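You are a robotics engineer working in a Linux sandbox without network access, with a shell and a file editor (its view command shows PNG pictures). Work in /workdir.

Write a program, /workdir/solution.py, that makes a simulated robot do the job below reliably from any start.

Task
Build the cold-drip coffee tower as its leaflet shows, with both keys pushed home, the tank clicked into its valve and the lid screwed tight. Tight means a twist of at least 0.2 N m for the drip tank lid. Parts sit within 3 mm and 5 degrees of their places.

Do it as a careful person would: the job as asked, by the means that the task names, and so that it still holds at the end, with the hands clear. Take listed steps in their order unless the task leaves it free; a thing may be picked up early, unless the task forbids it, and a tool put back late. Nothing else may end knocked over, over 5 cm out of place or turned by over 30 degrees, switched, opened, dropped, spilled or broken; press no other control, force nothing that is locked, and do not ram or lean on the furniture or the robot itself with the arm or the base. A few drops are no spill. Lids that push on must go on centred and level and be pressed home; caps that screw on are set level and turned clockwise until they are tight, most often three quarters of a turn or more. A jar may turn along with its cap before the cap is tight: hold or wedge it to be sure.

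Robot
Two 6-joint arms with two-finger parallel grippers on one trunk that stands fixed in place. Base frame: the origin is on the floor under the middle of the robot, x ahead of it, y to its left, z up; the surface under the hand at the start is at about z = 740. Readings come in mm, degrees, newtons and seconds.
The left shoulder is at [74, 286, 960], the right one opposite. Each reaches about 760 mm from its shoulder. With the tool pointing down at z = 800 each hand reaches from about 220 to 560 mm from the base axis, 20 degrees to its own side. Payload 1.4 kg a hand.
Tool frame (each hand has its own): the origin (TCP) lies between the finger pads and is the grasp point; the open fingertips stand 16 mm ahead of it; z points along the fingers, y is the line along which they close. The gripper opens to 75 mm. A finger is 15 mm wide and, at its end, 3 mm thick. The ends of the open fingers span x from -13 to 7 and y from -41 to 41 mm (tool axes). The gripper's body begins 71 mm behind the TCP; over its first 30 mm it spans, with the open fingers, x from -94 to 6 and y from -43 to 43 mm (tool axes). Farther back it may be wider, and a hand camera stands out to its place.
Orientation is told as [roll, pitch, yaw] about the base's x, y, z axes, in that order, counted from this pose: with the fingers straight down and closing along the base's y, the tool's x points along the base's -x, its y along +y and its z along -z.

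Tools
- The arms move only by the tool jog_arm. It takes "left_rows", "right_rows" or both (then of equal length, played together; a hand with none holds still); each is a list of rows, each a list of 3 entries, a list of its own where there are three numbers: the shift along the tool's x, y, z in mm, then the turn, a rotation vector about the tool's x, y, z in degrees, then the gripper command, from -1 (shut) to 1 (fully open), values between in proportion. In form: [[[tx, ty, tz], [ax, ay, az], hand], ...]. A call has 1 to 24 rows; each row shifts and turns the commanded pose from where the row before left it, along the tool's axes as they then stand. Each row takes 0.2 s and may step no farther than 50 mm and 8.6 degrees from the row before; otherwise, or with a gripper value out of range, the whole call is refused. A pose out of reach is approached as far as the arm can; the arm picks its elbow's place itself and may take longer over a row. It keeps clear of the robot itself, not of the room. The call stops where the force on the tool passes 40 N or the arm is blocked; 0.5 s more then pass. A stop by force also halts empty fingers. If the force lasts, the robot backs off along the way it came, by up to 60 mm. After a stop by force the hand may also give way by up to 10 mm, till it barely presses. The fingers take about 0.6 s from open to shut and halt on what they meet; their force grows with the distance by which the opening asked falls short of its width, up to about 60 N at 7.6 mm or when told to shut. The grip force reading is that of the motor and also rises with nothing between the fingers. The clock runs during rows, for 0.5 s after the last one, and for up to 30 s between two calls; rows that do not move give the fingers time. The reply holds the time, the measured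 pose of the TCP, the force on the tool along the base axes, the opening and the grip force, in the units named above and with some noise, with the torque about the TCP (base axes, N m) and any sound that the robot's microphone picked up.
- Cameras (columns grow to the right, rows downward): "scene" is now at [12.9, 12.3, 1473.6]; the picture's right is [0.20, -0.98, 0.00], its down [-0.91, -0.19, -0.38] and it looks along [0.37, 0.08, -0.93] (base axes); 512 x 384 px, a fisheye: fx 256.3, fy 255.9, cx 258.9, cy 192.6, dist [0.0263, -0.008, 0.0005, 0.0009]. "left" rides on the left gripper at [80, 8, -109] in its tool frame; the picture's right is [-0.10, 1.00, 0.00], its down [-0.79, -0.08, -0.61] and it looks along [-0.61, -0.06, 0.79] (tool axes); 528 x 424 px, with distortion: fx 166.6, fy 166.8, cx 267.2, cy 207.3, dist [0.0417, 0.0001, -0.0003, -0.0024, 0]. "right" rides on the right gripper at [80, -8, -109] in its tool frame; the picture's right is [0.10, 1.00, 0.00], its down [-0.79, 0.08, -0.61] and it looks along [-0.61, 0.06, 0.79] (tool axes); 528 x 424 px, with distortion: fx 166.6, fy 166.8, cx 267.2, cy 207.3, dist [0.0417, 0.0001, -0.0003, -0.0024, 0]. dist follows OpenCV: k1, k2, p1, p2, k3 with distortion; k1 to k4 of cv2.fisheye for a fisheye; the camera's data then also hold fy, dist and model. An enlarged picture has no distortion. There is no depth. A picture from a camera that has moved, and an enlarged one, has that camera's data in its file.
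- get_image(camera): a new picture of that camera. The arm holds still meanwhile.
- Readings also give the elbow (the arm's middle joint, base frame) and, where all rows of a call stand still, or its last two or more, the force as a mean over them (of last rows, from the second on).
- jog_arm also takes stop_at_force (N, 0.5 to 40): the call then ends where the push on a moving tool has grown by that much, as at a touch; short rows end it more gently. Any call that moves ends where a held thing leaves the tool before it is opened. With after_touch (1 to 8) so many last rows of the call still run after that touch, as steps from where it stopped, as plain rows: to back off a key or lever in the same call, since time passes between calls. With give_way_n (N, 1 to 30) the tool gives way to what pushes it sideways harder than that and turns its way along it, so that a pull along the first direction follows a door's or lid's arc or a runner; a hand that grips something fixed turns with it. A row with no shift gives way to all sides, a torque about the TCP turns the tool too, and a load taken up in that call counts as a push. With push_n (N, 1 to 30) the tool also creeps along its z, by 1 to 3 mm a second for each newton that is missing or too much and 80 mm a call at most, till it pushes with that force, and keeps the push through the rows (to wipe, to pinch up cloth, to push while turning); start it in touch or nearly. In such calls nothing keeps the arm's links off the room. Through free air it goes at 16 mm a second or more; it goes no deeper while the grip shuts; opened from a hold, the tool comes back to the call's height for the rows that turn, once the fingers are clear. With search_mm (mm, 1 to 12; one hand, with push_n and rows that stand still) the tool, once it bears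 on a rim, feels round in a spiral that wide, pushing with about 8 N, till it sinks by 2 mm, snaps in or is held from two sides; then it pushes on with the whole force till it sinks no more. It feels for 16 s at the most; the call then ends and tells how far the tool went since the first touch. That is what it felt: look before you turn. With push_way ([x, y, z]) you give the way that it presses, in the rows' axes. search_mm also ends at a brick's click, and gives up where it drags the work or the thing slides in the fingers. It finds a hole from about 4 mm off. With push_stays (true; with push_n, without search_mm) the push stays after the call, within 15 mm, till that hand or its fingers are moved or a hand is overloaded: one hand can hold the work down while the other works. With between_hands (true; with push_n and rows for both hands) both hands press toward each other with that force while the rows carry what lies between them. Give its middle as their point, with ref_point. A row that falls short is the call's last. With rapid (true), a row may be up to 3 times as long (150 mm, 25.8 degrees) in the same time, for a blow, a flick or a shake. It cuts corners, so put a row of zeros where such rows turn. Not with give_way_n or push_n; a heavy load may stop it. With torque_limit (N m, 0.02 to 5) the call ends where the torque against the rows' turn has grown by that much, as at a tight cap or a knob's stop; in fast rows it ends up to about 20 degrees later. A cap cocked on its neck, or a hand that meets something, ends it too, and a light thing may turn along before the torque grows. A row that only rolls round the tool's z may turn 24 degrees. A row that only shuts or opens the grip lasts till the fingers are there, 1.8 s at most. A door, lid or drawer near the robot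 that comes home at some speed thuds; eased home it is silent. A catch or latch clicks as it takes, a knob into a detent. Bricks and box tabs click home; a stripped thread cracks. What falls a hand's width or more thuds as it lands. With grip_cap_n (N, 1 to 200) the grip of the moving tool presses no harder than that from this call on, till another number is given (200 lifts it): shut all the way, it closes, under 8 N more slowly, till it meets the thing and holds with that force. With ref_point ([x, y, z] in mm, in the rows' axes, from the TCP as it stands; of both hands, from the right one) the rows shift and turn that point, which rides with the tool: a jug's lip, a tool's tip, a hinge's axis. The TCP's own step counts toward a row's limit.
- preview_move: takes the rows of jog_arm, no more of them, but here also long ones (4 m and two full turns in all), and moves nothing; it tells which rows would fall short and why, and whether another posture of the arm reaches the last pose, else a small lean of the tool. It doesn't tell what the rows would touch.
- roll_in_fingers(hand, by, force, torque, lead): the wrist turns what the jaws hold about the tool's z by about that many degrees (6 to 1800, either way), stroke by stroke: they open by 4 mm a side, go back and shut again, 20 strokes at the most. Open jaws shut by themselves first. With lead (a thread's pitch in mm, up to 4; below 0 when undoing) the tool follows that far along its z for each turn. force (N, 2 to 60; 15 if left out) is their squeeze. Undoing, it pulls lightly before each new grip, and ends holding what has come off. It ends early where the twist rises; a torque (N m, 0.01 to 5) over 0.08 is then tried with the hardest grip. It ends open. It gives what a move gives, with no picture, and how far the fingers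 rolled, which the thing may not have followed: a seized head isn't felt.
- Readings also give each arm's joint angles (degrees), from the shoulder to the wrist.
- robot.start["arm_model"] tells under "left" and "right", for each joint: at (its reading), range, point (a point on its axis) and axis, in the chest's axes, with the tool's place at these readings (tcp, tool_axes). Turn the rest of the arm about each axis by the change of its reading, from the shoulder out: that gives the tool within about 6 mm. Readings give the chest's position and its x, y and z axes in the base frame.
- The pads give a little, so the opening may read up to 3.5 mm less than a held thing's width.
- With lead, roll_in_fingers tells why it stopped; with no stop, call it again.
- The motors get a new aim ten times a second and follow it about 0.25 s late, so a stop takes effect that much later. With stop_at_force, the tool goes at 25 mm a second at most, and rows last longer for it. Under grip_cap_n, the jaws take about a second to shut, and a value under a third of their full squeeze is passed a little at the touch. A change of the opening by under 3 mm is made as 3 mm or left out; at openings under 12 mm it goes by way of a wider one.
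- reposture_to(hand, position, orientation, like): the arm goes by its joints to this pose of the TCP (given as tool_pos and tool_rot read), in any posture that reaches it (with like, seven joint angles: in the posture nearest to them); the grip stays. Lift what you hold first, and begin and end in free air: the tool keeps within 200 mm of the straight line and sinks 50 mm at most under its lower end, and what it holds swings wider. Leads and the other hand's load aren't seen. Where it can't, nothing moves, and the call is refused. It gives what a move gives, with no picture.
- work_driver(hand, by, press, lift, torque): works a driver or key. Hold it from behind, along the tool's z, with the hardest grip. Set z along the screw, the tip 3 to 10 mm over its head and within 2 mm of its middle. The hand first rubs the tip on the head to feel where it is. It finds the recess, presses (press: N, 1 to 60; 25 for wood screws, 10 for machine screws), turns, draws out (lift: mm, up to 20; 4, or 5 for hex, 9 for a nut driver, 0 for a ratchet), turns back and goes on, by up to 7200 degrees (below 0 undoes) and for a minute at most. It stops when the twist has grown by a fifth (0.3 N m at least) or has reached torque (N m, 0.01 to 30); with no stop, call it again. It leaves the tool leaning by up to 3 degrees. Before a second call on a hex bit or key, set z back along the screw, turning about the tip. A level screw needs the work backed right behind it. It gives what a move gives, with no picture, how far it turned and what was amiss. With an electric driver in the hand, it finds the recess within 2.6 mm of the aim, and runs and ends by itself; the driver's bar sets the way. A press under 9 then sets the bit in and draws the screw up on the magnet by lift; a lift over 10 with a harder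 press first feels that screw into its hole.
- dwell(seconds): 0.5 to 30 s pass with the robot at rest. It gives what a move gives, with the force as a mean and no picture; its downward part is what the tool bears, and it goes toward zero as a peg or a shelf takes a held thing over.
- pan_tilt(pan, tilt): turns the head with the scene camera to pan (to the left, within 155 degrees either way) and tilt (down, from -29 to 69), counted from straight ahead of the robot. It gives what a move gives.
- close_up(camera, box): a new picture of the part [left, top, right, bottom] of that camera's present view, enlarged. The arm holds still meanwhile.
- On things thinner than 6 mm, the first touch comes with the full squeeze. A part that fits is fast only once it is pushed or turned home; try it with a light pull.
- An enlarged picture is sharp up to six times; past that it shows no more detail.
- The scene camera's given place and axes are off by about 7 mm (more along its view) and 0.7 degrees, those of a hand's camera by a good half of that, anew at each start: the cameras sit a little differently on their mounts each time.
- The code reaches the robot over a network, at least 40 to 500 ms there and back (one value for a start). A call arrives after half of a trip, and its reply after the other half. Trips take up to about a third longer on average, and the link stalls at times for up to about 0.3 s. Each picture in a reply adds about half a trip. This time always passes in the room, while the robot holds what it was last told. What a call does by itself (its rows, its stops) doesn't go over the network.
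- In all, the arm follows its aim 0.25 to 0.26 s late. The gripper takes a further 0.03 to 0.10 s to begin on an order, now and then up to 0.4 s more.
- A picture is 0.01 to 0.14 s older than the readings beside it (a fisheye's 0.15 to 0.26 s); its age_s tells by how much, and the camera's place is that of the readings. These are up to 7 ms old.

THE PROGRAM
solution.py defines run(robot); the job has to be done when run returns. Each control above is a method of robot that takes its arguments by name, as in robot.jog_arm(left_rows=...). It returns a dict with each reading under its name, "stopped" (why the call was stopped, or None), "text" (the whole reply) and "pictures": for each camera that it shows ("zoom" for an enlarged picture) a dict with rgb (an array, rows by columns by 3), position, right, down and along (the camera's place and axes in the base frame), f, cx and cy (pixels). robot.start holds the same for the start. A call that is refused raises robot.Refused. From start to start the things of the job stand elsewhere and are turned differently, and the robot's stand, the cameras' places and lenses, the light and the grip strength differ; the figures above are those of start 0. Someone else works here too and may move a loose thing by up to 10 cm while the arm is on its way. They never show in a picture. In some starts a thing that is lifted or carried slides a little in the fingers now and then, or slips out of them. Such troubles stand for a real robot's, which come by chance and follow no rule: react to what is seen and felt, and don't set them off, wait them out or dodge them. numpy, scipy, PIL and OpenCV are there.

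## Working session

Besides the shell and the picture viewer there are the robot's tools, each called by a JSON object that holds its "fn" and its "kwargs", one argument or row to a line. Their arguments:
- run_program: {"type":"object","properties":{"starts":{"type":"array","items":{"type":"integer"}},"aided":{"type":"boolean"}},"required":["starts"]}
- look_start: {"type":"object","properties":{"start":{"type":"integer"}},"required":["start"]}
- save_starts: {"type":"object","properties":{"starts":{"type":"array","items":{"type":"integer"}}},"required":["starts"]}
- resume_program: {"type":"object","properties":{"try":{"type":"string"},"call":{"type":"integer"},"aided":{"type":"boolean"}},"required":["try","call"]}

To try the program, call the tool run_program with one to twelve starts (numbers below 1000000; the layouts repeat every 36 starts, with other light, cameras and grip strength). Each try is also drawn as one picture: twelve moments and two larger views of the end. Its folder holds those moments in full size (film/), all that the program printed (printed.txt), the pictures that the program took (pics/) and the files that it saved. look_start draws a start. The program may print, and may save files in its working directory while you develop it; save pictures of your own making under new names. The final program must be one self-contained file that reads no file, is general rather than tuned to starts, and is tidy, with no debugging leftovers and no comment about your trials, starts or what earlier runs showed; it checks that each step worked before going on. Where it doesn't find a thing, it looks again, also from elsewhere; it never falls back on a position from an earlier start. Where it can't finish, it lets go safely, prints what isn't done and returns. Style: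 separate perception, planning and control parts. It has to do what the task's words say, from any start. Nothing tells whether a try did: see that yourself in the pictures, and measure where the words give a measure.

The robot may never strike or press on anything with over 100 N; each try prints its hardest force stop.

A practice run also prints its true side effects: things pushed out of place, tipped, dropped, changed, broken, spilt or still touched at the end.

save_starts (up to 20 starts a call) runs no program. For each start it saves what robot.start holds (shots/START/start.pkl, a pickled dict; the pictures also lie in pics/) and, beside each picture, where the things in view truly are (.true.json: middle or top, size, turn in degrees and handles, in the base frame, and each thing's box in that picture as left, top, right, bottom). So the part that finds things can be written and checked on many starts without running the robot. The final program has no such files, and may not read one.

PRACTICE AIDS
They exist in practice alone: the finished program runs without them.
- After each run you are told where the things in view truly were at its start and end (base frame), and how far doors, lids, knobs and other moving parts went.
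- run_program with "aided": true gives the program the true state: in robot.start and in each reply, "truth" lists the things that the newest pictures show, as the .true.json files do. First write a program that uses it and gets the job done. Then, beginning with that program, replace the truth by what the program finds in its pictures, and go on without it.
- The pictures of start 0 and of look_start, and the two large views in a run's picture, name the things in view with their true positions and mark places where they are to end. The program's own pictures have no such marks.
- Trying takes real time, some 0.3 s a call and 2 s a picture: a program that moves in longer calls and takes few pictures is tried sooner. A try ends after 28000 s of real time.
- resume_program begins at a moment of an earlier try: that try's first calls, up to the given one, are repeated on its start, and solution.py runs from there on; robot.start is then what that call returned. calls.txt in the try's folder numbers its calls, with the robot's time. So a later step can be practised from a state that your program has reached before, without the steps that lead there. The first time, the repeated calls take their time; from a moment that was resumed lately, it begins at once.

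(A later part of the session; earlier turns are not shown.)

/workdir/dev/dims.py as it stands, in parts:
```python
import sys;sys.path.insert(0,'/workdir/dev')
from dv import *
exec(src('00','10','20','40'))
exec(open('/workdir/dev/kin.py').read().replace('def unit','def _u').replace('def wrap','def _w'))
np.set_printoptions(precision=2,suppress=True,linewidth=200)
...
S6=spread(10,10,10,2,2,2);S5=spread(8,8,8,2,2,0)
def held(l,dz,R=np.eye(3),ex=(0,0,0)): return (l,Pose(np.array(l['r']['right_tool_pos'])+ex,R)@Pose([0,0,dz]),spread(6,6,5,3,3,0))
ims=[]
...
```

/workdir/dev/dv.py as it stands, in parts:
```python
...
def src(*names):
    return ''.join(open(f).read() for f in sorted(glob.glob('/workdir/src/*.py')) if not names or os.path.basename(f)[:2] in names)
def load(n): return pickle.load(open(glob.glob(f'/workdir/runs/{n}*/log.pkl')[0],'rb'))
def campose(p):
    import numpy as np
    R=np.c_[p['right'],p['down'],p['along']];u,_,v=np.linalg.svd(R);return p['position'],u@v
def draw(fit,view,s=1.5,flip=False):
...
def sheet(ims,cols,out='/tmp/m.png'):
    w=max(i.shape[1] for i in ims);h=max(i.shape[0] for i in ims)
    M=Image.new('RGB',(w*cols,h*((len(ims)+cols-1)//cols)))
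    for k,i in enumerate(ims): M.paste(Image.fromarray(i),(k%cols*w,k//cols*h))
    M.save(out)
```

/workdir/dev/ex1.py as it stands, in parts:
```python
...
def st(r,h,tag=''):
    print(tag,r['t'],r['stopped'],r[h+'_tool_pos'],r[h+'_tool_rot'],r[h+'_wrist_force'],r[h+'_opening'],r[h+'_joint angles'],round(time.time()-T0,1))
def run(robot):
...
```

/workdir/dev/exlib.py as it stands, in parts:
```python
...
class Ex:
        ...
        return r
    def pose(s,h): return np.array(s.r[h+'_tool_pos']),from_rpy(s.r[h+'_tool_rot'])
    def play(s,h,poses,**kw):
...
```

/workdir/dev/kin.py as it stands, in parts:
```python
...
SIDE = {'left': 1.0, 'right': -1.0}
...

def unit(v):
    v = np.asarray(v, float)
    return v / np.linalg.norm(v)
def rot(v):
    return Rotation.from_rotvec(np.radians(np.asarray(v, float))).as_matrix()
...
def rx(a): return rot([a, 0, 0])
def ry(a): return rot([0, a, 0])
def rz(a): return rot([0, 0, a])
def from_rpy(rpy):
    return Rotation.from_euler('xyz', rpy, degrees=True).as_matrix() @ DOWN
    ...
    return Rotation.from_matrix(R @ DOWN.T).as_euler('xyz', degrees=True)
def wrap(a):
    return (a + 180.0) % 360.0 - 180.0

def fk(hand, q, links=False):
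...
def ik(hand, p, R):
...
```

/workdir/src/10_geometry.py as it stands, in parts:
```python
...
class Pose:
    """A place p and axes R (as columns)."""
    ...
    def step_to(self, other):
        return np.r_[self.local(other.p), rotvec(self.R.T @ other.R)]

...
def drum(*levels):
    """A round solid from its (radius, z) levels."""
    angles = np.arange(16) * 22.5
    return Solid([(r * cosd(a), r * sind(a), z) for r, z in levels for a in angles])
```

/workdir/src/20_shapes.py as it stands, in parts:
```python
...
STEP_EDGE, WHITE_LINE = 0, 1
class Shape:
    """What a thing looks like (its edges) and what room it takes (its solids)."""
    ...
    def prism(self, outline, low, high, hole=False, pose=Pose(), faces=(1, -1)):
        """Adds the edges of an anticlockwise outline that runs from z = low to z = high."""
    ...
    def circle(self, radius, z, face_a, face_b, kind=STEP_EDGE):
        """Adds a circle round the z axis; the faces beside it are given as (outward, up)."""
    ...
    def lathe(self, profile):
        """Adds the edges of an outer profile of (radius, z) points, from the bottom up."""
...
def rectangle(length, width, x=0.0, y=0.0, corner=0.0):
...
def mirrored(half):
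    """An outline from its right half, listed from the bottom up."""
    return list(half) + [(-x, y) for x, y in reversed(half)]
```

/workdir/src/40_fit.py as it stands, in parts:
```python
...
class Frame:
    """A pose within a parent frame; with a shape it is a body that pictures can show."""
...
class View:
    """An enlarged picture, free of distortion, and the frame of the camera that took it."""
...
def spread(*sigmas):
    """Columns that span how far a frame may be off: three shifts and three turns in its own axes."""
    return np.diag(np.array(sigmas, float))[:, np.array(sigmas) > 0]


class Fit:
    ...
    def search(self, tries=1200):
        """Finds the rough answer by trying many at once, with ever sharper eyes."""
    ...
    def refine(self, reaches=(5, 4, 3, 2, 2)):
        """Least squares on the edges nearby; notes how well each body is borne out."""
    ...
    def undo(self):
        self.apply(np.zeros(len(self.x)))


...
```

{"fn": "run_program", "kwargs": {
  "starts": [0,7,9],
  "aided": true
}}

```text
start 0: the program ran to its end; ended at 216 s after 244 calls; force stops 0; side effects: none; picture: runs/010_start0/film.png
truly, at the start (base frame, mm): coffee tower base middle [423.0, 50.0, 752.0], turned -102.0 degrees; stepped upright middle [498.0, 222.0, 754.0], turned -84.0 degrees; tusk key middle [268.0, 73.0, 751.0], turned -132.0 degrees; stepped upright middle [489.0, 309.0, 754.0], turned -84.0 degrees; tusk key middle [299.0, -306.0, 751.0], turned -90.0 degrees; wide shelf middle [465.0, 399.0, 753.0], turned 6.0 degrees; narrow shelf middle [585.0, 41.0, 745.0], turned 103.0 degrees; coffee carafe middle [452.0, -119.0, 776.0], turned -176.0 degrees; carafe funnel middle [262.0, -143.0, 749.0], turned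 -26.0 degrees; grounds chamber middle [421.0, -281.0, 780.0], turned 135.0 degrees; mesh filter middle [589.0, -154.0, 777.0], turned -10.0 degrees; drip spreader middle [280.0, -29.0, 748.0], turned 138.0 degrees; drip valve middle [548.0, -466.0, 762.0], turned 79.0 degrees; drip tank middle [357.0, -170.0, 769.0], turned 179.0 degrees; drip tank lid middle [414.0, -379.0, 747.0], turned -89.0 degrees; draining block middle [540.0, -305.0, 749.0], turned -90.0 degrees
truly, at the end (base frame, mm): coffee tower base middle [423.0, 50.0, 752.0], turned -102.0 degrees; stepped upright middle [498.0, 222.0, 754.0], turned -84.0 degrees; tusk key middle [268.0, 73.0, 751.0], turned -132.0 degrees; stepped upright middle [489.0, 309.0, 754.0], turned -84.0 degrees; tusk key middle [299.0, -306.0, 751.0], turned -90.0 degrees; wide shelf middle [465.0, 399.0, 753.0], turned 6.0 degrees; narrow shelf middle [585.0, 41.0, 745.0], turned 103.0 degrees; coffee carafe middle [452.0, -119.0, 776.0], turned -176.0 degrees; carafe funnel middle [262.0, -143.0, 749.0], turned -26.0 degrees; grounds chamber middle [421.0, -281.0, 780.0], turned 135.0 degrees; mesh filter middle [589.0, -154.0, 777.0], turned -10.0 degrees; drip spreader middle [280.0, -29.0, 748.0], turned 138.0 degrees; drip valve middle [548.0, -466.0, 762.0], turned 79.0 degrees; drip tank middle [357.0, -170.0, 769.0], turned 179.0 degrees; drip tank lid middle [414.0, -379.0, 747.0], turned -89.0 degrees; biscuit railing middle [285.0, -570.0, 764.0], turned -90.0 degrees

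start 7: the program ran to its end; ended at 176 s after 244 calls; force stops 0; side effects: none; picture: runs/010_start7/film.png
truly, at the start (base frame, mm): coffee tower base middle [426.0, 100.0, 752.0], turned -96.0 degrees; stepped upright middle [444.0, 267.0, 754.0], turned -95.0 degrees; tusk key middle [461.0, -147.0, 751.0], turned -85.0 degrees; stepped upright middle [451.0, 355.0, 754.0], turned -95.0 degrees; tusk key middle [468.0, -71.0, 751.0], turned 58.0 degrees; wide shelf middle [445.0, 448.0, 753.0], turned -5.0 degrees; narrow shelf middle [690.0, 138.0, 745.0], turned 112.0 degrees; coffee carafe middle [559.0, -8.0, 776.0], turned 135.0 degrees; carafe funnel middle [339.0, -223.0, 749.0], turned 54.0 degrees; grounds chamber middle [521.0, -186.0, 780.0], turned -165.0 degrees; mesh filter middle [425.0, -239.0, 777.0], turned -145.0 degrees; drip spreader middle [405.0, -329.0, 748.0], turned 170.0 degrees; drip valve middle [561.0, -378.0, 762.0], turned 22.0 degrees; drip tank middle [685.0, -174.0, 769.0], turned -3.0 degrees; drip tank lid middle [354.0, -121.0, 747.0], turned -21.0 degrees; biscuit railing middle [335.0, -520.0, 764.0], turned -90.0 degrees
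truly, at the end (base frame, mm): coffee tower base middle [426.0, 100.0, 752.0], turned -96.0 degrees; stepped upright middle [444.0, 267.0, 754.0], turned -95.0 degrees; tusk key middle [461.0, -147.0, 751.0], turned -85.0 degrees; stepped upright middle [451.0, 355.0, 754.0], turned -95.0 degrees; tusk key middle [468.0, -71.0, 751.0], turned 58.0 degrees; wide shelf middle [445.0, 448.0, 753.0], turned -5.0 degrees; narrow shelf middle [690.0, 138.0, 745.0], turned 112.0 degrees; coffee carafe middle [559.0, -8.0, 776.0], turned 135.0 degrees; carafe funnel middle [339.0, -223.0, 749.0], turned 54.0 degrees; grounds chamber middle [521.0, -186.0, 780.0], turned -165.0 degrees; mesh filter middle [425.0, -239.0, 777.0], turned -145.0 degrees; drip spreader middle [405.0, -329.0, 748.0], turned 170.0 degrees; drip valve middle [561.0, -378.0, 762.0], turned 22.0 degrees; drip tank middle [685.0, -174.0, 769.0], turned -3.0 degrees; drip tank lid middle [354.0, -121.0, 747.0], turned -21.0 degrees; biscuit railing middle [335.0, -620.0, 764.0], turned -90.0 degrees

start 9: the program ran to its end; ended at 310 s after 244 calls; force stops 0; side effects: none; picture: runs/010_start9/film.png
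truly, at the start (base frame, mm): coffee tower base middle [430.0, 75.0, 752.0], turned -90.0 degrees; stepped upright middle [447.0, 285.0, 754.0], turned -90.0 degrees; tusk key middle [547.0, 144.0, 751.0], turned -156.0 degrees; stepped upright middle [446.0, 373.0, 754.0], turned -90.0 degrees; tusk key middle [549.0, 66.0, 751.0], turned 77.0 degrees; wide shelf middle [431.0, 465.0, 753.0], turned 0.0 degrees; narrow shelf middle [658.0, 139.0, 745.0], turned -81.0 degrees; coffee carafe middle [559.0, -60.0, 776.0], turned 110.0 degrees; carafe funnel middle [292.0, 122.0, 749.0], turned 143.0 degrees; grounds chamber middle [297.0, -305.0, 780.0], turned 91.0 degrees; mesh filter middle [461.0, -82.0, 777.0], turned -64.0 degrees; drip spreader middle [283.0, -32.0, 748.0], turned -145.0 degrees; drip valve middle [368.0, -200.0, 762.0], turned -154.0 degrees; drip tank middle [606.0, -196.0, 769.0], turned 152.0 degrees; drip tank lid middle [408.0, -338.0, 747.0], turned -112.0 degrees; draining block middle [540.0, -255.0, 749.0], turned -90.0 degrees
truly, at the end (base frame, mm): coffee tower base middle [430.0, 75.0, 752.0], turned -90.0 degrees; stepped upright middle [447.0, 285.0, 754.0], turned -90.0 degrees; tusk key middle [547.0, 144.0, 751.0], turned -156.0 degrees; stepped upright middle [446.0, 373.0, 754.0], turned -90.0 degrees; tusk key middle [549.0, 66.0, 751.0], turned 77.0 degrees; wide shelf middle [431.0, 465.0, 753.0], turned 0.0 degrees; narrow shelf middle [658.0, 139.0, 745.0], turned -81.0 degrees; coffee carafe middle [559.0, -60.0, 776.0], turned 110.0 degrees; carafe funnel middle [292.0, 122.0, 749.0], turned 143.0 degrees; grounds chamber middle [297.0, -305.0, 780.0], turned 91.0 degrees; mesh filter middle [461.0, -82.0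, 777.0], turned -64.0 degrees; drip spreader middle [283.0, -32.0, 748.0], turned -145.0 degrees; drip valve middle [368.0, -200.0, 762.0], turned -154.0 degrees; drip tank middle [606.0, -196.0, 769.0], turned 152.0 degrees; drip tank lid middle [408.0, -338.0, 747.0], turned -112.0 degrees; biscuit railing middle [285.0, -520.0, 764.0], turned -90.0 degrees
```

```bash
cd /workdir && cat >> src/20_shapes.py <<'EOF'


SLOT_X = 58.0
FLAT = (0, 1)
UPRIGHT_SIDE = (1, 0)


def base_shape():
    shape = Shape([box((-94, 94), (-60, 60), (0, 24)), box((-100, 100), (-54, 54), (0, 24))])
    shape.prism(rectangle(200, 120, corner=8), 2, 24, faces=(1,))
    for side in (-1, 1):
        shape.prism(rectangle(12.6, 40.6, x=side * SLOT_X), 2, 24, hole=True, faces=(1,))
    return shape.circle(29.8, 24, FLAT, FLAT)


def shelf_shape(width, slot, hole):
    half = width / 2
    shape = Shape([box((-84, 84), (-half, half), (0, 10)), box((-90, 90), (6 - half, half - 6), (0, 10))])
    shape.prism(rectangle(180, width, corner=8), 0, 10)
    for side in (-1, 1):
        shape.prism(rectangle(13, slot, x=side * SLOT_X), 0, 10, hole=True)
    return shape.circle(hole, 10, FLAT, FLAT).circle(hole, 0, (0, -1), (0, -1))


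def upright_shape():
    """Width along x, thickness along y, the tenon's end at z = 0."""
    shape = Shape([box((-20, 20), (-6, 6), (0, 18.5)), box((-28, 28), (-6, 6), (18.5, 121.5)),
                   box((-18, 18), (-6, 6), (121.5, 241.5)), box((-11, 11), (-6, 6), (241.5, 275.5))])
    steps = [(20, 0), (20, 18.5), (28, 18.5), (28, 121.7), (18, 121.7), (18, 242), (11, 242), (11, 276)]
    shape.prism(mirrored(steps), -6, 6, pose=Pose(R=rx(90)))
    return shape.prism(rectangle(10.2, 9.5, y=257), -6, 6, hole=True, pose=Pose(R=rx(90)))


def key_shape():
    """The shank points along -x."""
    shape = Shape([box((7, 21), (-8, 8), (0, 22)), box((-20, 7), (-4.6, 4.6), (0, 8.4))], spacing=1.5)
    shape.prism(rectangle(14, 16, x=14), 0, 22)
    return shape.prism([(7, 4.65), (-17, 4.65), (-21, 3), (-21, -3), (-17, -4.65), (7, -4.65)], 0, 8.4)


def with_rings(shape, radius, *heights):
    for z in heights:
        shape.circle(radius + 0.1, z, UPRIGHT_SIDE, UPRIGHT_SIDE, WHITE_LINE)
    return shape


def carafe_shape():
    shape = Shape([drum((29, 0), (29, 50), (21, 63)), drum((21, 63), (21, 72))], glass=True)
    shape.lathe([(27, 0), (29, 2), (29, 50), (21, 63), (21, 72)])
    return with_rings(shape.circle(17.9, 72, FLAT, FLAT).circle(26.4, 4, FLAT, FLAT), 29, 22.2, 40.2)


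def chamber_shape():
    shape = Shape([drum((26, 20), (26, 80)), drum((11.7, 0), (11.7, 20))], glass=True)
    shape.lathe([(10.2, 0), (11.7, 1.5), (11.7, 20), (26, 20), (26, 80)])
    return with_rings(shape.circle(23, 80, FLAT, FLAT).circle(23, 23, FLAT, FLAT), 26, 49.8)


def tank_shape():
    shape = Shape([drum((11, 14.3), (29, 25.7), (29, 80.3), (25.5, 83.6)), drum((25.5, 83.6), (25.5, 96)),
                   drum((11, 0), (11, 14.3))], glass=True)
    shape.lathe([(9.5, 0), (11, 1.5), (11, 14.3), (29, 25.7), (29, 80.3), (25.5, 83.6), (25.5, 96)])
    for z in (3.9, 6.5):
        shape.circle(11.3, z, UPRIGHT_SIDE, UPRIGHT_SIDE)
    return with_rings(shape, 29, 41.4, 58.8, 76.2)


def plug_shape(plug, plug_height, top, height):
    shape = Shape([drum((top, plug_height), (top, height)), drum((plug - 1.8, 0), (plug, 2), (plug, plug_height))])
    return shape.lathe([(plug - 1.8, 0), (plug, 2), (plug, plug_height), (top, plug_height), (top, height)])


def valve_shape():
    shape = Shape([drum((16, 26), (16, 44)), drum((3.1, 0), (7.9, 5.7), (7.9, 26))], spacing=1.8)
    return shape.lathe([(3.1, 0), (7.9, 5.7), (7.9, 26), (16, 26), (16, 44)]).circle(12.4, 44, FLAT, FLAT)


def filter_shape():
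    shape = Shape([drum((22, 0), (22, 2.5)), drum((3.9, 2.5), (3.9, 74))])
    return shape.lathe([(22, 0), (22, 2.5), (3.9, 2.5), (3.9, 73), (2, 74)]).circle(18.9, 2.5, FLAT, FLAT)


SHAPES = {
    'base': base_shape(),
    'carafe': carafe_shape(),
    'funnel': plug_shape(17.2, 8, 24, 19),
    'upright': upright_shape(),
    'wide shelf': shelf_shape(58, 37, 12.5),
    'chamber': chamber_shape(),
    'filter': filter_shape(),
    'spreader': plug_shape(22.2, 7, 28, 17).circle(26.4, 17, FLAT, FLAT),
    'narrow shelf': shelf_shape(44, 23, 8.4),
    'key': key_shape(),
    'valve': valve_shape(),
    'tank': tank_shape(),
    'lid': Shape([drum((29, 0), (29, 14))]).lathe([(29, 0), (29, 12.5), (27.5, 14)]),
}
EOF
cat > dev/cal1.py <<'EOF'
import sys;sys.path.insert(0,'/workdir/dev')
from dv import *
exec(src('00','10','20','40'))
exec(open('/workdir/dev/kin.py').read().replace('def unit','def _u').replace('def wrap','def _w'))
np.set_printoptions(precision=2,suppress=True,linewidth=200)
TR={0:(423,50,-102),7:(426,100,-96),9:(430,75,-90)}
out={}
for st in (0,7,9):
    L=pickle.load(open(f'/workdir/runs/010_start{st}/log.pkl','rb'))
    x,y,a=TR[st];base=Frame(Pose([x,y,740],rz(a)),shape=SHAPES['base'])
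    ims=[];res=[]
    for l in L:
        if l['raw'] or l['tag'] not in('cal','small'): continue
        h=l['cam'];T=Pose(l['r'][h+'_tool_pos'],from_rpy(l['r'][h+'_tool_rot']))
        C=Pose(*campose(l['pic']))
        w=Frame(T);cam=Frame(T.inv()@C,w);v=View(l['pic'],cam)
        best=None
        for k in range(2):
            f=Fit([v],[base],{w:spread(8,8,8,3,3,3)}).search(2500+k*1500).search().refine((8,6,4,3,2,2))
            s=f.support.get(base,0)
            if best is None or s>best[0]: best=(s,w.pose,f.seen.get(base,0),f.covariance.copy())
            if s>0.85: break
            f.undo()
        w.pose=best[1]
        res.append(dict(h=h,tag=l['tag'],T=T,W=w.pose,s=best[0],n=best[2],cov=best[3],q=np.delete(l['r'][h+'_joint angles'],2),r=l['r'],C=cam.pose))
        print(st,h,l['tag'],round(best[0],2),best[2],T.step_to(w.pose),res[-1]['q'])
        if l['tag']=='cal': ims.append(draw(f,v,0.45))
    out[st]=[{k:((v.p,v.R) if isinstance(v,Pose) else v) for k,v in r.items()} for r in res]
    sheet(ims,9,f'/tmp/cal{st}.png')
pickle.dump(out,open('/tmp/cal.pkl','wb'))
EOF
python3 dev/cal1.py > /tmp/cal.txt; head -90 /tmp/cal.txt
```

```text
0 left cal 0.95 407 [ 5.38  0.31 -4.28  2.4   2.26 -2.66] [ 18.6  22.6  77.4  80.   68.1 -84.2]
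0 left cal 0.93 407 [-0.07 10.71  0.05 -2.95  2.02 -1.32] [35.  29.3 85.1 42.5 89.9 21.3]
0 left cal 0.94 407 [-1.78  3.58 -2.56 -2.62  1.82 -1.21] [17.9 15.4 97.8 60.  93.4 23.5]
0 left cal 0.94 383 [-4.14 10.44  6.42 -3.01 -0.66  0.79] [ 53.4  25.3 100.3  23.5 126.4  62.5]
0 left cal 0.95 407 [ 0.23  4.42 -1.25 -2.84  1.68 -0.66] [ 30.6  10.5  77.   76.2 103.5  23. ]
0 left cal 0.93 407 [-8.5   5.8  -0.55 -3.46 -0.8  -1.45] [36.9 19.  82.4 77.4 95.1 63.1]
0 left small 0.93 407 [-7.11  5.14 -0.51 -3.43 -0.74 -1.19] [36.7 19.  83.3 77.3 95.2 62.9]
0 left small 0.93 407 [-8.47  5.68 -0.52 -3.43 -0.78 -1.43] [36.9 19.  83.1 77.4 95.2 63.1]
0 left small 0.92 407 [-7.93  5.26 -0.65 -3.38 -0.78 -1.33] [36.7 19.9 81.9 77.4 95.2 63. ]
0 left small 0.93 407 [-8.67  5.71 -0.28 -3.47 -0.76 -1.45] [37.  19.8 82.2 77.4 95.2 63.2]
0 left cal 0.94 407 [ 0.44  2.64 -2.74 -1.38  3.06 -1.6 ] [12.9 -2.4 92.5 76.9 85.2 -7.4]
0 left cal 0.96 405 [ 5.67 -1.02 -4.68  2.4   1.92 -3.43] [ 17.4  32.8  78.1  70.3  51.9 -93.2]
0 left cal 0.95 407 [ 4.55  5.43 -1.54 -0.64  3.66 -1.62] [ 29.7  13.   95.8  51.9  86.8 -22.4]
0 left cal 0.89 407 [ 8.06  1.11 -3.23  2.19  2.95 -1.81] [ 34.4  25.9  87.2  63.6  86.7 -70. ]
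0 left cal 0.94 407 [ 7.26  5.81 -2.58  0.01  3.95 -1.78] [ 40.7  21.4  83.9  65.3  85.1 -35.8]
0 left cal 0.92 357 [-4.66  3.62 -1.89 -3.24  0.33 -0.97] [24.4 42.  68.4 67.4 96.9 51.5]
0 left small 0.92 331 [-4.41  3.64 -1.81 -3.23  0.27 -1.02] [23.9 41.9 68.4 67.3 97.  51.2]
0 left small 0.93 332 [-6.03  5.02 -1.71 -3.22  0.24 -1.25] [24.2 42.  68.4 67.3 97.  51.5]
0 left small 0.92 336 [-5.63  4.6  -1.6  -3.17  0.29 -1.18] [24.1 43.  66.8 67.7 97.  51.5]
0 left small 0.93 329 [-6.08  5.3  -1.39 -3.27  0.28 -1.26] [24.2 42.9 67.7 67.6 97.  51.6]
0 left cal 0.95 406 [-7.56  7.05  0.8  -3.36 -0.32 -0.98] [ 38.9  39.7  69.2  69.4 102.5  57.9]
0 left cal 0.96 407 [ 2.81 -1.61  0.51  2.12  2.12 -3.64] [  1.6  39.   66.8  61.6  45.4 -79.9]
0 left cal 0.96 407 [ 0.86 -1.03 -0.09  1.85  2.26 -3.62] [ -4.2  49.7  58.2  66.2  44.5 -74.4]
0 left cal 0.96 407 [ 6.   -0.85 -3.69  2.22  2.54 -2.98] [ 18.9  -1.5  97.5  73.9  60.9 -79.9]
0 left cal 0.94 386 [-12.09   0.54   2.83  -2.02  -2.94  -0.86] [ 50.5  22.9  85.1  74.6 106.5 104.7]
0 left cal 0.95 407 [ 1.39  1.18 -0.67 -1.03  3.53 -2.17] [  7.1   3.6 111.9  41.5  72.4 -13.6]
0 left small 0.96 407 [ 1.91  1.84 -1.01 -0.87  3.28 -2.33] [  6.1   3.4 112.2  41.3  71.8 -14.3]
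0 left small 0.95 407 [ 2.01  3.54 -1.37 -1.02  3.25 -2.54] [  6.5   3.4 112.2  41.2  71.8 -14. ]
0 left small 0.95 407 [ 1.95  3.41 -1.52 -1.    3.18 -2.52] [  6.5   3.7 111.6  41.3  71.8 -14. ]
0 left small 0.96 407 [ 1.84  3.52 -1.72 -1.02  3.25 -2.55] [  6.5   3.5 112.   41.3  71.8 -14. ]
0 left cal 0.96 407 [ 1.83  5.11 -1.7  -1.6   3.12 -1.57] [ 20.5  13.4 102.2  42.4  88.   -3.3]
0 left cal 0.93 407 [-0.57  7.75 -2.34 -2.5   2.56 -1.47] [33.6 32.1 68.3 74.6 92.4  8.9]
0 left cal 0.92 407 [-3.46 11.54  0.79 -3.53  1.24 -1.04] [45.2 35.5 78.7 55.8 97.9 34.8]
0 left cal 0.96 375 [-6.3   6.65  3.84 -2.84 -0.99  0.96] [ 54.2   4.7 118.6  46.7 132.3  67.1]
0 left cal 0.94 404 [ 4.6  -2.4  -2.36  3.04  1.73 -2.6 ] [ 21.   30.   68.9  77.9  65.4 -95.8]
0 left cal 0.96 407 [-8.61  8.34  5.41 -3.22 -1.47  0.15] [ 57.   11.2 103.1  53.7 119.7  74.6]
0 left small 0.96 407 [-7.4   7.74  4.55 -3.06 -1.39  0.36] [ 57.   10.5 104.1  53.2 119.8  74.6]
0 left small 0.96 407 [-8.88  8.41  5.22 -3.17 -1.47  0.15] [ 57.1  10.6 103.6  53.4 119.9  74.7]
0 left small 0.96 407 [-7.58  7.73  4.55 -3.04 -1.47  0.3 ] [ 56.9  11.1 103.1  53.4 119.9  74.4]
0 left small 0.96 407 [-8.56  8.13  5.58 -3.16 -1.5   0.15] [ 57.2  11.1 103.   53.4 119.9  74.9]
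0 left cal 0.95 407 [ 7.74  4.53 -0.72 -0.08  3.72 -1.94] [ 31.2   3.6 130.2  13.9  75.4 -29.5]
0 left cal 0.95 407 [ 4.49  1.83 -3.56  1.06  3.13 -3.02] [ 18.3   1.8  97.6  73.8  55.3 -57.2]
0 right cal 0.91 369 [-0.21  0.27  7.89  1.21 -0.26 -0.15] [ 52.4  39.4  74.2  52.4  86.7 -12.7]
0 right cal 0.96 407 [ 1.49  0.74  7.12  0.15 -1.68  0.02] [ 53.8  49.1  51.2  62.4 110.8  54. ]
0 right cal 0.9 398 [ 1.93  2.05  4.96 -0.6  -1.95  0.15] [28.1 24.2 75.7 78.7 95.3 63. ]
0 right cal 0.89 407 [-0.75 -1.79  6.37  0.3   0.9  -0.23] [ 27.9  35.2  74.1  72.4  62.2 -79.5]
0 right cal 0.94 381 [-1.77  0.04  6.81  0.72  0.82 -0.23] [ 47.   11.4  93.6  60.   75.9 -57.1]
0 right cal 0.93 407 [ 0.95  3.23  6.23  0.38 -1.66 -0.1 ] [42.9 22.4 78.2 69.6 96.9 33. ]
0 right small 0.93 407 [-0.06  1.77  6.1   0.43 -1.63  0.12] [43.1 22.8 77.5 69.8 96.9 33.4]
0 right small 0.93 407 [ 0.46  2.97  6.28  0.38 -1.71  0.01] [43.  22.8 77.9 69.7 96.9 33.5]
0 right small 0.93 407 [ 0.86  3.22  6.    0.38 -1.66 -0.04] [42.6 22.9 77.4 69.8 96.9 33.1]
0 right small 0.93 407 [ 0.22  1.9   6.21  0.43 -1.65  0.12] [42.8 22.8 77.7 69.8 96.9 33.2]
0 right cal 0.93 407 [-0.95  1.61  4.51  0.78 -0.14 -0.38] [ 36.9  -6.3 122.5  30.4  80.8 -30.3]
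0 right cal 0.93 401 [-0.28 -0.02  6.07  0.45  0.14 -0.44] [ 10.2  23.8  67.7  77.   44.7 -49.3]
0 right cal 0.93 387 [-1.18  0.13  7.14  0.99  0.4  -0.12] [ 53.7  23.1  92.9  51.3  85.2 -36. ]
0 right cal 0.95 407 [ 0.93 -2.61  5.69  0.55  0.85 -0.52] [ 20.3  21.3 105.3  64.1  48.7 -82.6]
0 right cal 0.93 402 [ 0.48 -1.37  6.32  0.68  0.67 -0.19] [ 30.3  16.6  91.7  66.1  54.7 -61.5]
0 right cal 0.94 407 [-2.67  1.16  5.88  1.   -0.01 -0.11] [ 34.   25.8  66.6  75.1  80.3 -35.7]
0 right small 0.94 407 [-2.    0.02  5.69  0.96 -0.03  0.01] [ 34.3  26.6  65.4  75.4  80.3 -35.4]
0 right small 0.94 407 [-2.98  1.71  6.06  0.93 -0.01 -0.2 ] [ 34.   26.5  65.9  75.3  80.3 -35.6]
0 right small 0.94 407 [-2.95  1.76  5.99  0.96 -0.06 -0.21] [ 33.7  26.9  65.1  75.6  80.3 -35.9]
0 right small 0.93 407 [-2.11  0.48  6.03  0.96  0.   -0.01] [ 33.9  26.7  66.3  75.2  80.3 -35.8]
0 right cal 0.92 407 [-0.01  1.89  4.41  0.63 -0.81 -0.34] [ 33.   12.5 113.   25.9  88.2  -5.1]
0 right cal 0.94 407 [-0.35  1.12  3.66  0.73 -0.68 -0.17] [ 45.3  -6.3 121.2  26.3 100.8  -9.3]
0 right cal 0.95 385 [-0.63  2.14  5.69  0.68 -1.3  -0.09] [31.6 50.3 51.  67.8 90.4 14.7]
0 right cal 0.95 407 [ 0.5   0.44  3.74 -0.26 -1.66  0.22] [ 32.2  -4.  113.   49.9 102.7  48.7]
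0 right cal 0.93 395 [-1.73  1.17  6.72  1.13 -0.74  0.18] [46.2 35.6 56.9 76.8 92.4 -3.3]
0 right cal 0.91 407 [-0.5   1.79  6.2   0.62 -1.5  -0.03] [34.2 35.6 72.6 63.9 90.7 21.8]
0 right small 0.91 407 [-0.91  0.03  5.76  0.52 -1.5   0.09] [34.5 35.7 72.3 64.  90.9 22.3]
0 right small 0.91 407 [-0.16  2.38  6.02  0.58 -1.51 -0.04] [34.2 35.6 72.8 63.8 90.9 22.3]
0 right small 0.92 407 [-0.24  2.27  5.81  0.56 -1.53 -0.04] [34.  35.7 71.7 64.2 90.9 22.1]
0 right small 0.91 407 [-0.44  1.2   6.17  0.58 -1.49  0.09] [34.1 35.6 72.7 63.9 90.9 22.2]
0 right cal 0.94 375 [-0.77  0.43  7.15  0.17  0.45 -0.29] [ 22.   41.7  61.2  53.4  52.2 -55.4]
0 right cal 0.94 407 [ 0.45  0.93  5.13  0.56 -0.21 -0.52] [ 20.4  -0.9 129.9  15.8  51.4 -22.3]
0 right cal 0.94 407 [-0.19  1.99  7.13  0.35 -1.68  0.23] [ 47.2  41.3  54.3  78.4 100.7  41. ]
0 right cal 0.95 407 [-1.21  0.3   5.9   0.47  0.46 -0.4 ] [ 21.5   4.2  96.3  64.6  58.3 -62.6]
0 right cal 0.94 407 [ 0.9   1.49  4.91  0.11 -1.7   0.06] [33.4 10.9 83.1 67.  94.4 35.3]
0 right cal 0.85 407 [ 1.51 -1.    6.75 -0.27  0.61 -0.85] [  1.2  50.   68.3  78.9  23.1 -92.7]
0 right small 0.87 407 [ 2.45 -1.45  4.75 -0.03  0.55 -0.75] [  1.5  50.   68.8  77.5  23.  -91.7]
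0 right small 0.86 407 [ 1.45 -0.95  6.4  -0.28  0.59 -0.85] [  1.2  50.1  68.6  78.6  23.  -92.6]
0 right small 0.86 407 [ 1.22 -0.92  6.43 -0.26  0.6  -0.88] [  1.2  51.1  66.5  79.6  23.  -92.8]
0 right small 0.86 407 [ 1.91 -0.76  6.52 -0.27  0.59 -0.79] [  1.2  50.9  68.1  79.   23.  -92.7]
0 right cal 0.93 386 [ 0.53  0.94  3.21  0.52 -0.91 -0.28] [ 39.    2.8 121.3   9.6  97.3   0.4]
0 right cal 0.93 343 [ 0.19 -0.28  6.72  0.96  0.29 -0.13] [ 48.   36.1  75.1  46.1  83.5 -32.9]
7 left cal 0.96 401 [-2.02  6.66 -0.33 -1.34  0.48  2.12] [ 11.1  21.3  79.4  82.4  68.2 -92.3]
7 left cal 0.96 372 [-0.72  3.87 -0.86 -0.03 -1.6   1.93] [29.4 24.  93.2 39.8 87.6 16. ]
7 left cal 0.97 407 [ 1.44  4.31 -1.29  0.5  -1.6   1.67] [  9.5  13.3 100.6  58.9  92.6  15.6]
7 left cal 0.94 392 [ 0.23  3.18 -1.97  0.49 -1.37  1.55] [ 48.3  17.6 112.2  16.  123.5  57. ]
7 left cal 0.97 407 [ 1.88  3.06 -2.95  0.22 -1.58  1.59] [ 22.3   5.8  82.6  73.8 101.2  15.1]
7 left cal 0.96 407 [ 1.73  3.93 -0.22  1.23 -1.51  1.44] [30.  13.4 89.7 75.3 95.3 56. ]
```

```bash
cd /workdir && cat > dev/cal2.py <<'EOF'
import sys;sys.path.insert(0,'/workdir/dev')
from dv import *
exec(src('00','10','20','40'))
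exec(open('/workdir/dev/kin.py').read().replace('def unit','def _u').replace('def wrap','def _w'))
np.set_printoptions(precision=2,suppress=True,linewidth=200)
from scipy.optimize import least_squares
D=pickle.load(open('/tmp/cal.pkl','rb'))
def axes(h,q):
    s=SIDE[h];p,R,(sh,el,w1,w2)=fk(h,q,True)
    R1=rz(-s*q[0]);R4=R1@ry(q[1]+q[2]+q[3]-180)
    return p,R,[(np.array([60,300*s,960.]),-s*Z),(sh,R1@Y),(el,R1@Y),(w1,R1@Y),(w2,s*R4@X),(w2,-s*R[:,2])],(sh,el,w1,w2)
def grav(h,q):
    p,R,ax,(sh,el,w1,w2)=axes(h,q)
    ms=[(1,1.0,(sh+el)/2),(2,0.9,(el+w1)/2),(3,0.4,(w1+w2)/2),(5,0.9,w2+R[:,2]*60)]
    return np.array([sum(m*9.81e-3*np.cross(c-o,-Z)@a for k,m,c in ms if k>=j) for j,(o,a) in enumerate(ax)])
for st in D:
  for h in SIDE:
    Rr=[r for r in D[st] if r['h']==h and r['s']>0.8]
    for r in Rr: r['q']=ik(h,*r['T']);r['g']=grav(h,r['q'])
    allr=[r for r in D[st] if r['h']==h]
    for i,r in enumerate(allr):
        r['q']=ik(h,*r['T'])
        r['dir']=np.zeros(6) if i==0 else np.clip((r['q']-allr[i-1]['q'])/0.3,-1,1)
        if i: r['dir']=np.clip(allr[i-1]['dir']+(r['q']-allr[i-1]['q'])/0.15,-1,1)
    def res(x,mode):
        out=[]
        for r in Rr:
            dq=x[:6]+(x[6:12]*r['g'] if mode>0 else 0)+(x[12:18]*r['dir'] if mode>1 else 0)+(x[30:36]*(r['q']-[30,20,90,60,90,0])/100 if mode>2 else 0)
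            P=Pose(*fk(h,r['q']+dq))@Pose(x[18:21],rot(x[21:24]))
            P=Pose(x[24:27]+[420,50,740],rot(x[27:30]))@Pose([-420,-50,-740])@P
            out.append(P.step_to(Pose(*r['W']))/[.5,.5,.5,.1,.1,.1])
        return np.r_[np.concatenate(out),x/np.r_[[2]*6,[.5]*6,[.3]*6,[3]*3,[.6]*3,[.5]*3,.01,.01,.4,[2]*6]]
    for mode in range(4):
        s=least_squares(res,np.zeros(36),args=(mode,),loss='soft_l1')
        e=s.fun[:-36].reshape(-1,6)*[.5,.5,.5,.1,.1,.1]
        print(st,h,mode,len(Rr),'rms',np.sqrt((e**2).mean(0)),end=' ' if mode<2 else '\n')
        if mode>=2: print('   off',s.x[:6],'grav',s.x[6:12],'lash',s.x[12:18],'\n   cam',s.x[18:24],'base',s.x[24:30],'scale',s.x[30:])
        else: print()
print(Rr[0]['g'])
EOF
python3 dev/cal2.py
```

```text
0 left 0 42 rms [0.75 0.87 0.79 0.16 0.13 0.15] 
0 left 1 42 rms [0.73 0.83 0.67 0.13 0.12 0.14] 
0 left 2 42 rms [0.55 0.52 0.52 0.09 0.1  0.1 ]
   off [0.35 0.37 0.97 2.9  1.66 1.63] grav [ 0.    0.02 -0.24  0.66  0.03 -0.  ] lash [-0.14 -0.01 -0.01 -0.05 -0.06 -0.02] 
   cam [-1.49  0.87 -4.21  0.09 -0.05 -0.14] base [13.36 -0.52  0.05  0.12 -0.54  0.11] scale [0. 0. 0. 0. 0. 0.]
0 left 3 42 rms [0.52 0.51 0.51 0.09 0.1  0.11]
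   off [ 0.34 -0.35  1.29  2.98  1.68  1.64] grav [ 0.    0.13 -0.34  0.49  0.09  0.  ] lash [-0.13 -0.01 -0.01 -0.03 -0.06 -0.01] 
   cam [-1.51  0.85 -4.4   0.08 -0.05 -0.14] base [13.15 -0.51 -0.06  0.1  -0.56  0.1 ] scale [-0.19 -1.45 -0.13 -0.42  0.   -0.06]
0 right 0 42 rms [0.69 0.84 0.63 0.11 0.12 0.13] 
0 right 1 42 rms [0.69 0.7  0.55 0.09 0.11 0.1 ] 
0 right 2 42 rms [0.53 0.42 0.38 0.07 0.1  0.09]
   off [ 0.4   0.01 -1.67 -0.81  0.95  0.31] grav [-0.    0.05  0.38  0.14 -0.82 -0.  ] lash [-0.1  -0.01 -0.   -0.01 -0.05 -0.02] 
   cam [-0.23 -0.62  2.81 -0.41 -0.25  0.05] base [-0.07 -0.04  0.11 -0.16 -0.55 -0.11] scale [0. 0. 0. 0. 0. 0.]
0 right 3 42 rms [0.55 0.5  0.5  0.08 0.1  0.1 ]
   off [ 0.51 -1.59 -0.57 -1.    1.13  0.36] grav [-0.    0.25  0.19  0.36  0.18  0.  ] lash [-0.11 -0.03 -0.   -0.01 -0.06 -0.02] 
   cam [-0.21 -0.72  2.84 -0.41 -0.24  0.05] base [ 0.13  0.16 -0.06 -0.08 -0.41 -0.16] scale [ 0.41 -2.07 -0.09  0.14  0.91  0.03]
7 left 0 42 rms [0.69 0.48 0.66 0.17 0.08 0.13] 
7 left 1 42 rms [0.65 0.47 0.57 0.15 0.07 0.12] 
7 left 2 42 rms [0.45 0.42 0.48 0.11 0.06 0.1 ]
   off [ 0.44 -0.43  0.66 -1.18  0.46 -2.08] grav [ 0.    0.03 -0.12  0.41 -0.02  0.  ] lash [-0.1  -0.02 -0.   -0.01 -0.05 -0.06] 
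   cam [ 0.12  5.23 -0.31  0.35 -0.18  0.05] base [-2.01  0.27 -0.34  0.01 -0.19  0.89] scale [0. 0. 0. 0. 0. 0.]
7 left 3 42 rms [0.47 0.39 0.47 0.12 0.07 0.1 ]
   off [ 0.46 -0.79  0.87 -1.2   0.49 -2.1 ] grav [-0.    0.07 -0.16  0.45  0.1   0.  ] lash [-0.11 -0.02 -0.01 -0.01 -0.05 -0.05] 
   cam [ 0.19  5.14  0.07  0.35 -0.17  0.05] base [-2.    0.27 -0.37  0.01 -0.14  0.91] scale [ 0.22 -0.21  0.24  0.1   0.23 -0.03]
7 right 0 42 rms [0.75 0.9  0.79 0.12 0.11 0.11] 
7 right 1 42 rms [0.7  0.87 0.64 0.1  0.09 0.11] 
7 right 2 42 rms [0.46 0.52 0.52 0.08 0.07 0.08]
   off [ 0.33  0.17 -0.99 -3.    0.15 -3.16] grav [ 0.    0.05  0.1   0.22  0.27 -0.  ] lash [-0.13  0.    0.01 -0.   -0.02 -0.02] 
   cam [ 4.95 -4.09 -7.4  -0.    0.43 -0.08] base [-11.8   -2.73   0.42  -0.01  -0.54  -0.01] scale [0. 0. 0. 0. 0. 0.]
7 right 3 42 rms [0.38 0.49 0.55 0.09 0.07 0.06]
   off [ 0.32 -0.48 -0.64 -2.93  0.15 -3.15] grav [-0.    0.1   0.08 -0.06 -0.15 -0.  ] lash [-0.14  0.    0.01  0.01 -0.02 -0.01] 
   cam [ 5.11 -4.12 -7.24 -0.02  0.47 -0.08] base [-10.74  -2.23   0.1   -0.01  -0.57  -0.03] scale [ 0.42 -0.65 -0.36 -0.66 -0.23 -0.  ]
9 left 0 42 rms [0.6  0.66 0.58 0.1  0.09 0.13] 
9 left 1 42 rms [0.63 0.61 0.4  0.1  0.08 0.11] 
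9 left 2 42 rms [0.49 0.38 0.33 0.07 0.07 0.09]
   off [ 0.26 -0.65  0.66 -4.18  0.25 -1.29] grav [ 0.    0.04 -0.12  0.33  0.3  -0.  ] lash [-0.11 -0.   -0.02 -0.03 -0.04 -0.04] 
   cam [-5.87  2.43 11.84 -0.27  0.12  0.04] base [-16.86   0.35  -0.07   0.01  -0.03   0.26] scale [0. 0. 0. 0. 0. 0.]
9 left 3 42 rms [0.47 0.37 0.34 0.07 0.06 0.07]
   off [ 0.27 -0.91  0.72 -4.14  0.26 -1.28] grav [-0.    0.07 -0.13  0.15  0.1  -0.  ] lash [-0.11 -0.   -0.02 -0.02 -0.04 -0.01] 
   cam [-5.8   2.39 11.9  -0.27  0.15  0.04] base [-16.75   0.35  -0.17   0.01  -0.03   0.26] scale [ 0.08 -0.39 -0.09 -0.35 -0.08 -0.1 ]
9 right 0 42 rms [0.8  0.73 0.61 0.14 0.11 0.14] 
9 right 1 42 rms [0.69 0.69 0.6  0.1  0.09 0.14] 
9 right 2 42 rms [0.62 0.46 0.56 0.09 0.09 0.1 ]
   off [ 0.42  0.   -0.91 -0.86  1.32  1.87] grav [ 0.    0.06  0.19  0.27  0.27 -0.  ] lash [-0.09  0.02  0.02 -0.01 -0.05 -0.01] 
   cam [ 6.49 -0.28 -3.42 -0.03 -0.19  0.14] base [-2.66 -1.09  0.43 -0.03 -0.63 -0.14] scale [0. 0. 0. 0. 0. 0.]
9 right 3 42 rms [0.53 0.5  0.5  0.08 0.09 0.1 ]
   off [ 0.48 -1.16 -0.21 -0.95  1.39  1.93] grav [ 0.    0.17  0.13  0.16 -0.04  0.  ] lash [-0.11  0.01  0.03  0.01 -0.05 -0.02] 
   cam [ 6.67 -0.36 -3.   -0.05 -0.15  0.14] base [-1.25 -0.77  0.26 -0.03 -0.6  -0.18] scale [ 0.86 -1.21 -0.41 -0.49  0.02  0.06]
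[ 0.    9.59  4.63  0.32  0.03 -0.  ]
```

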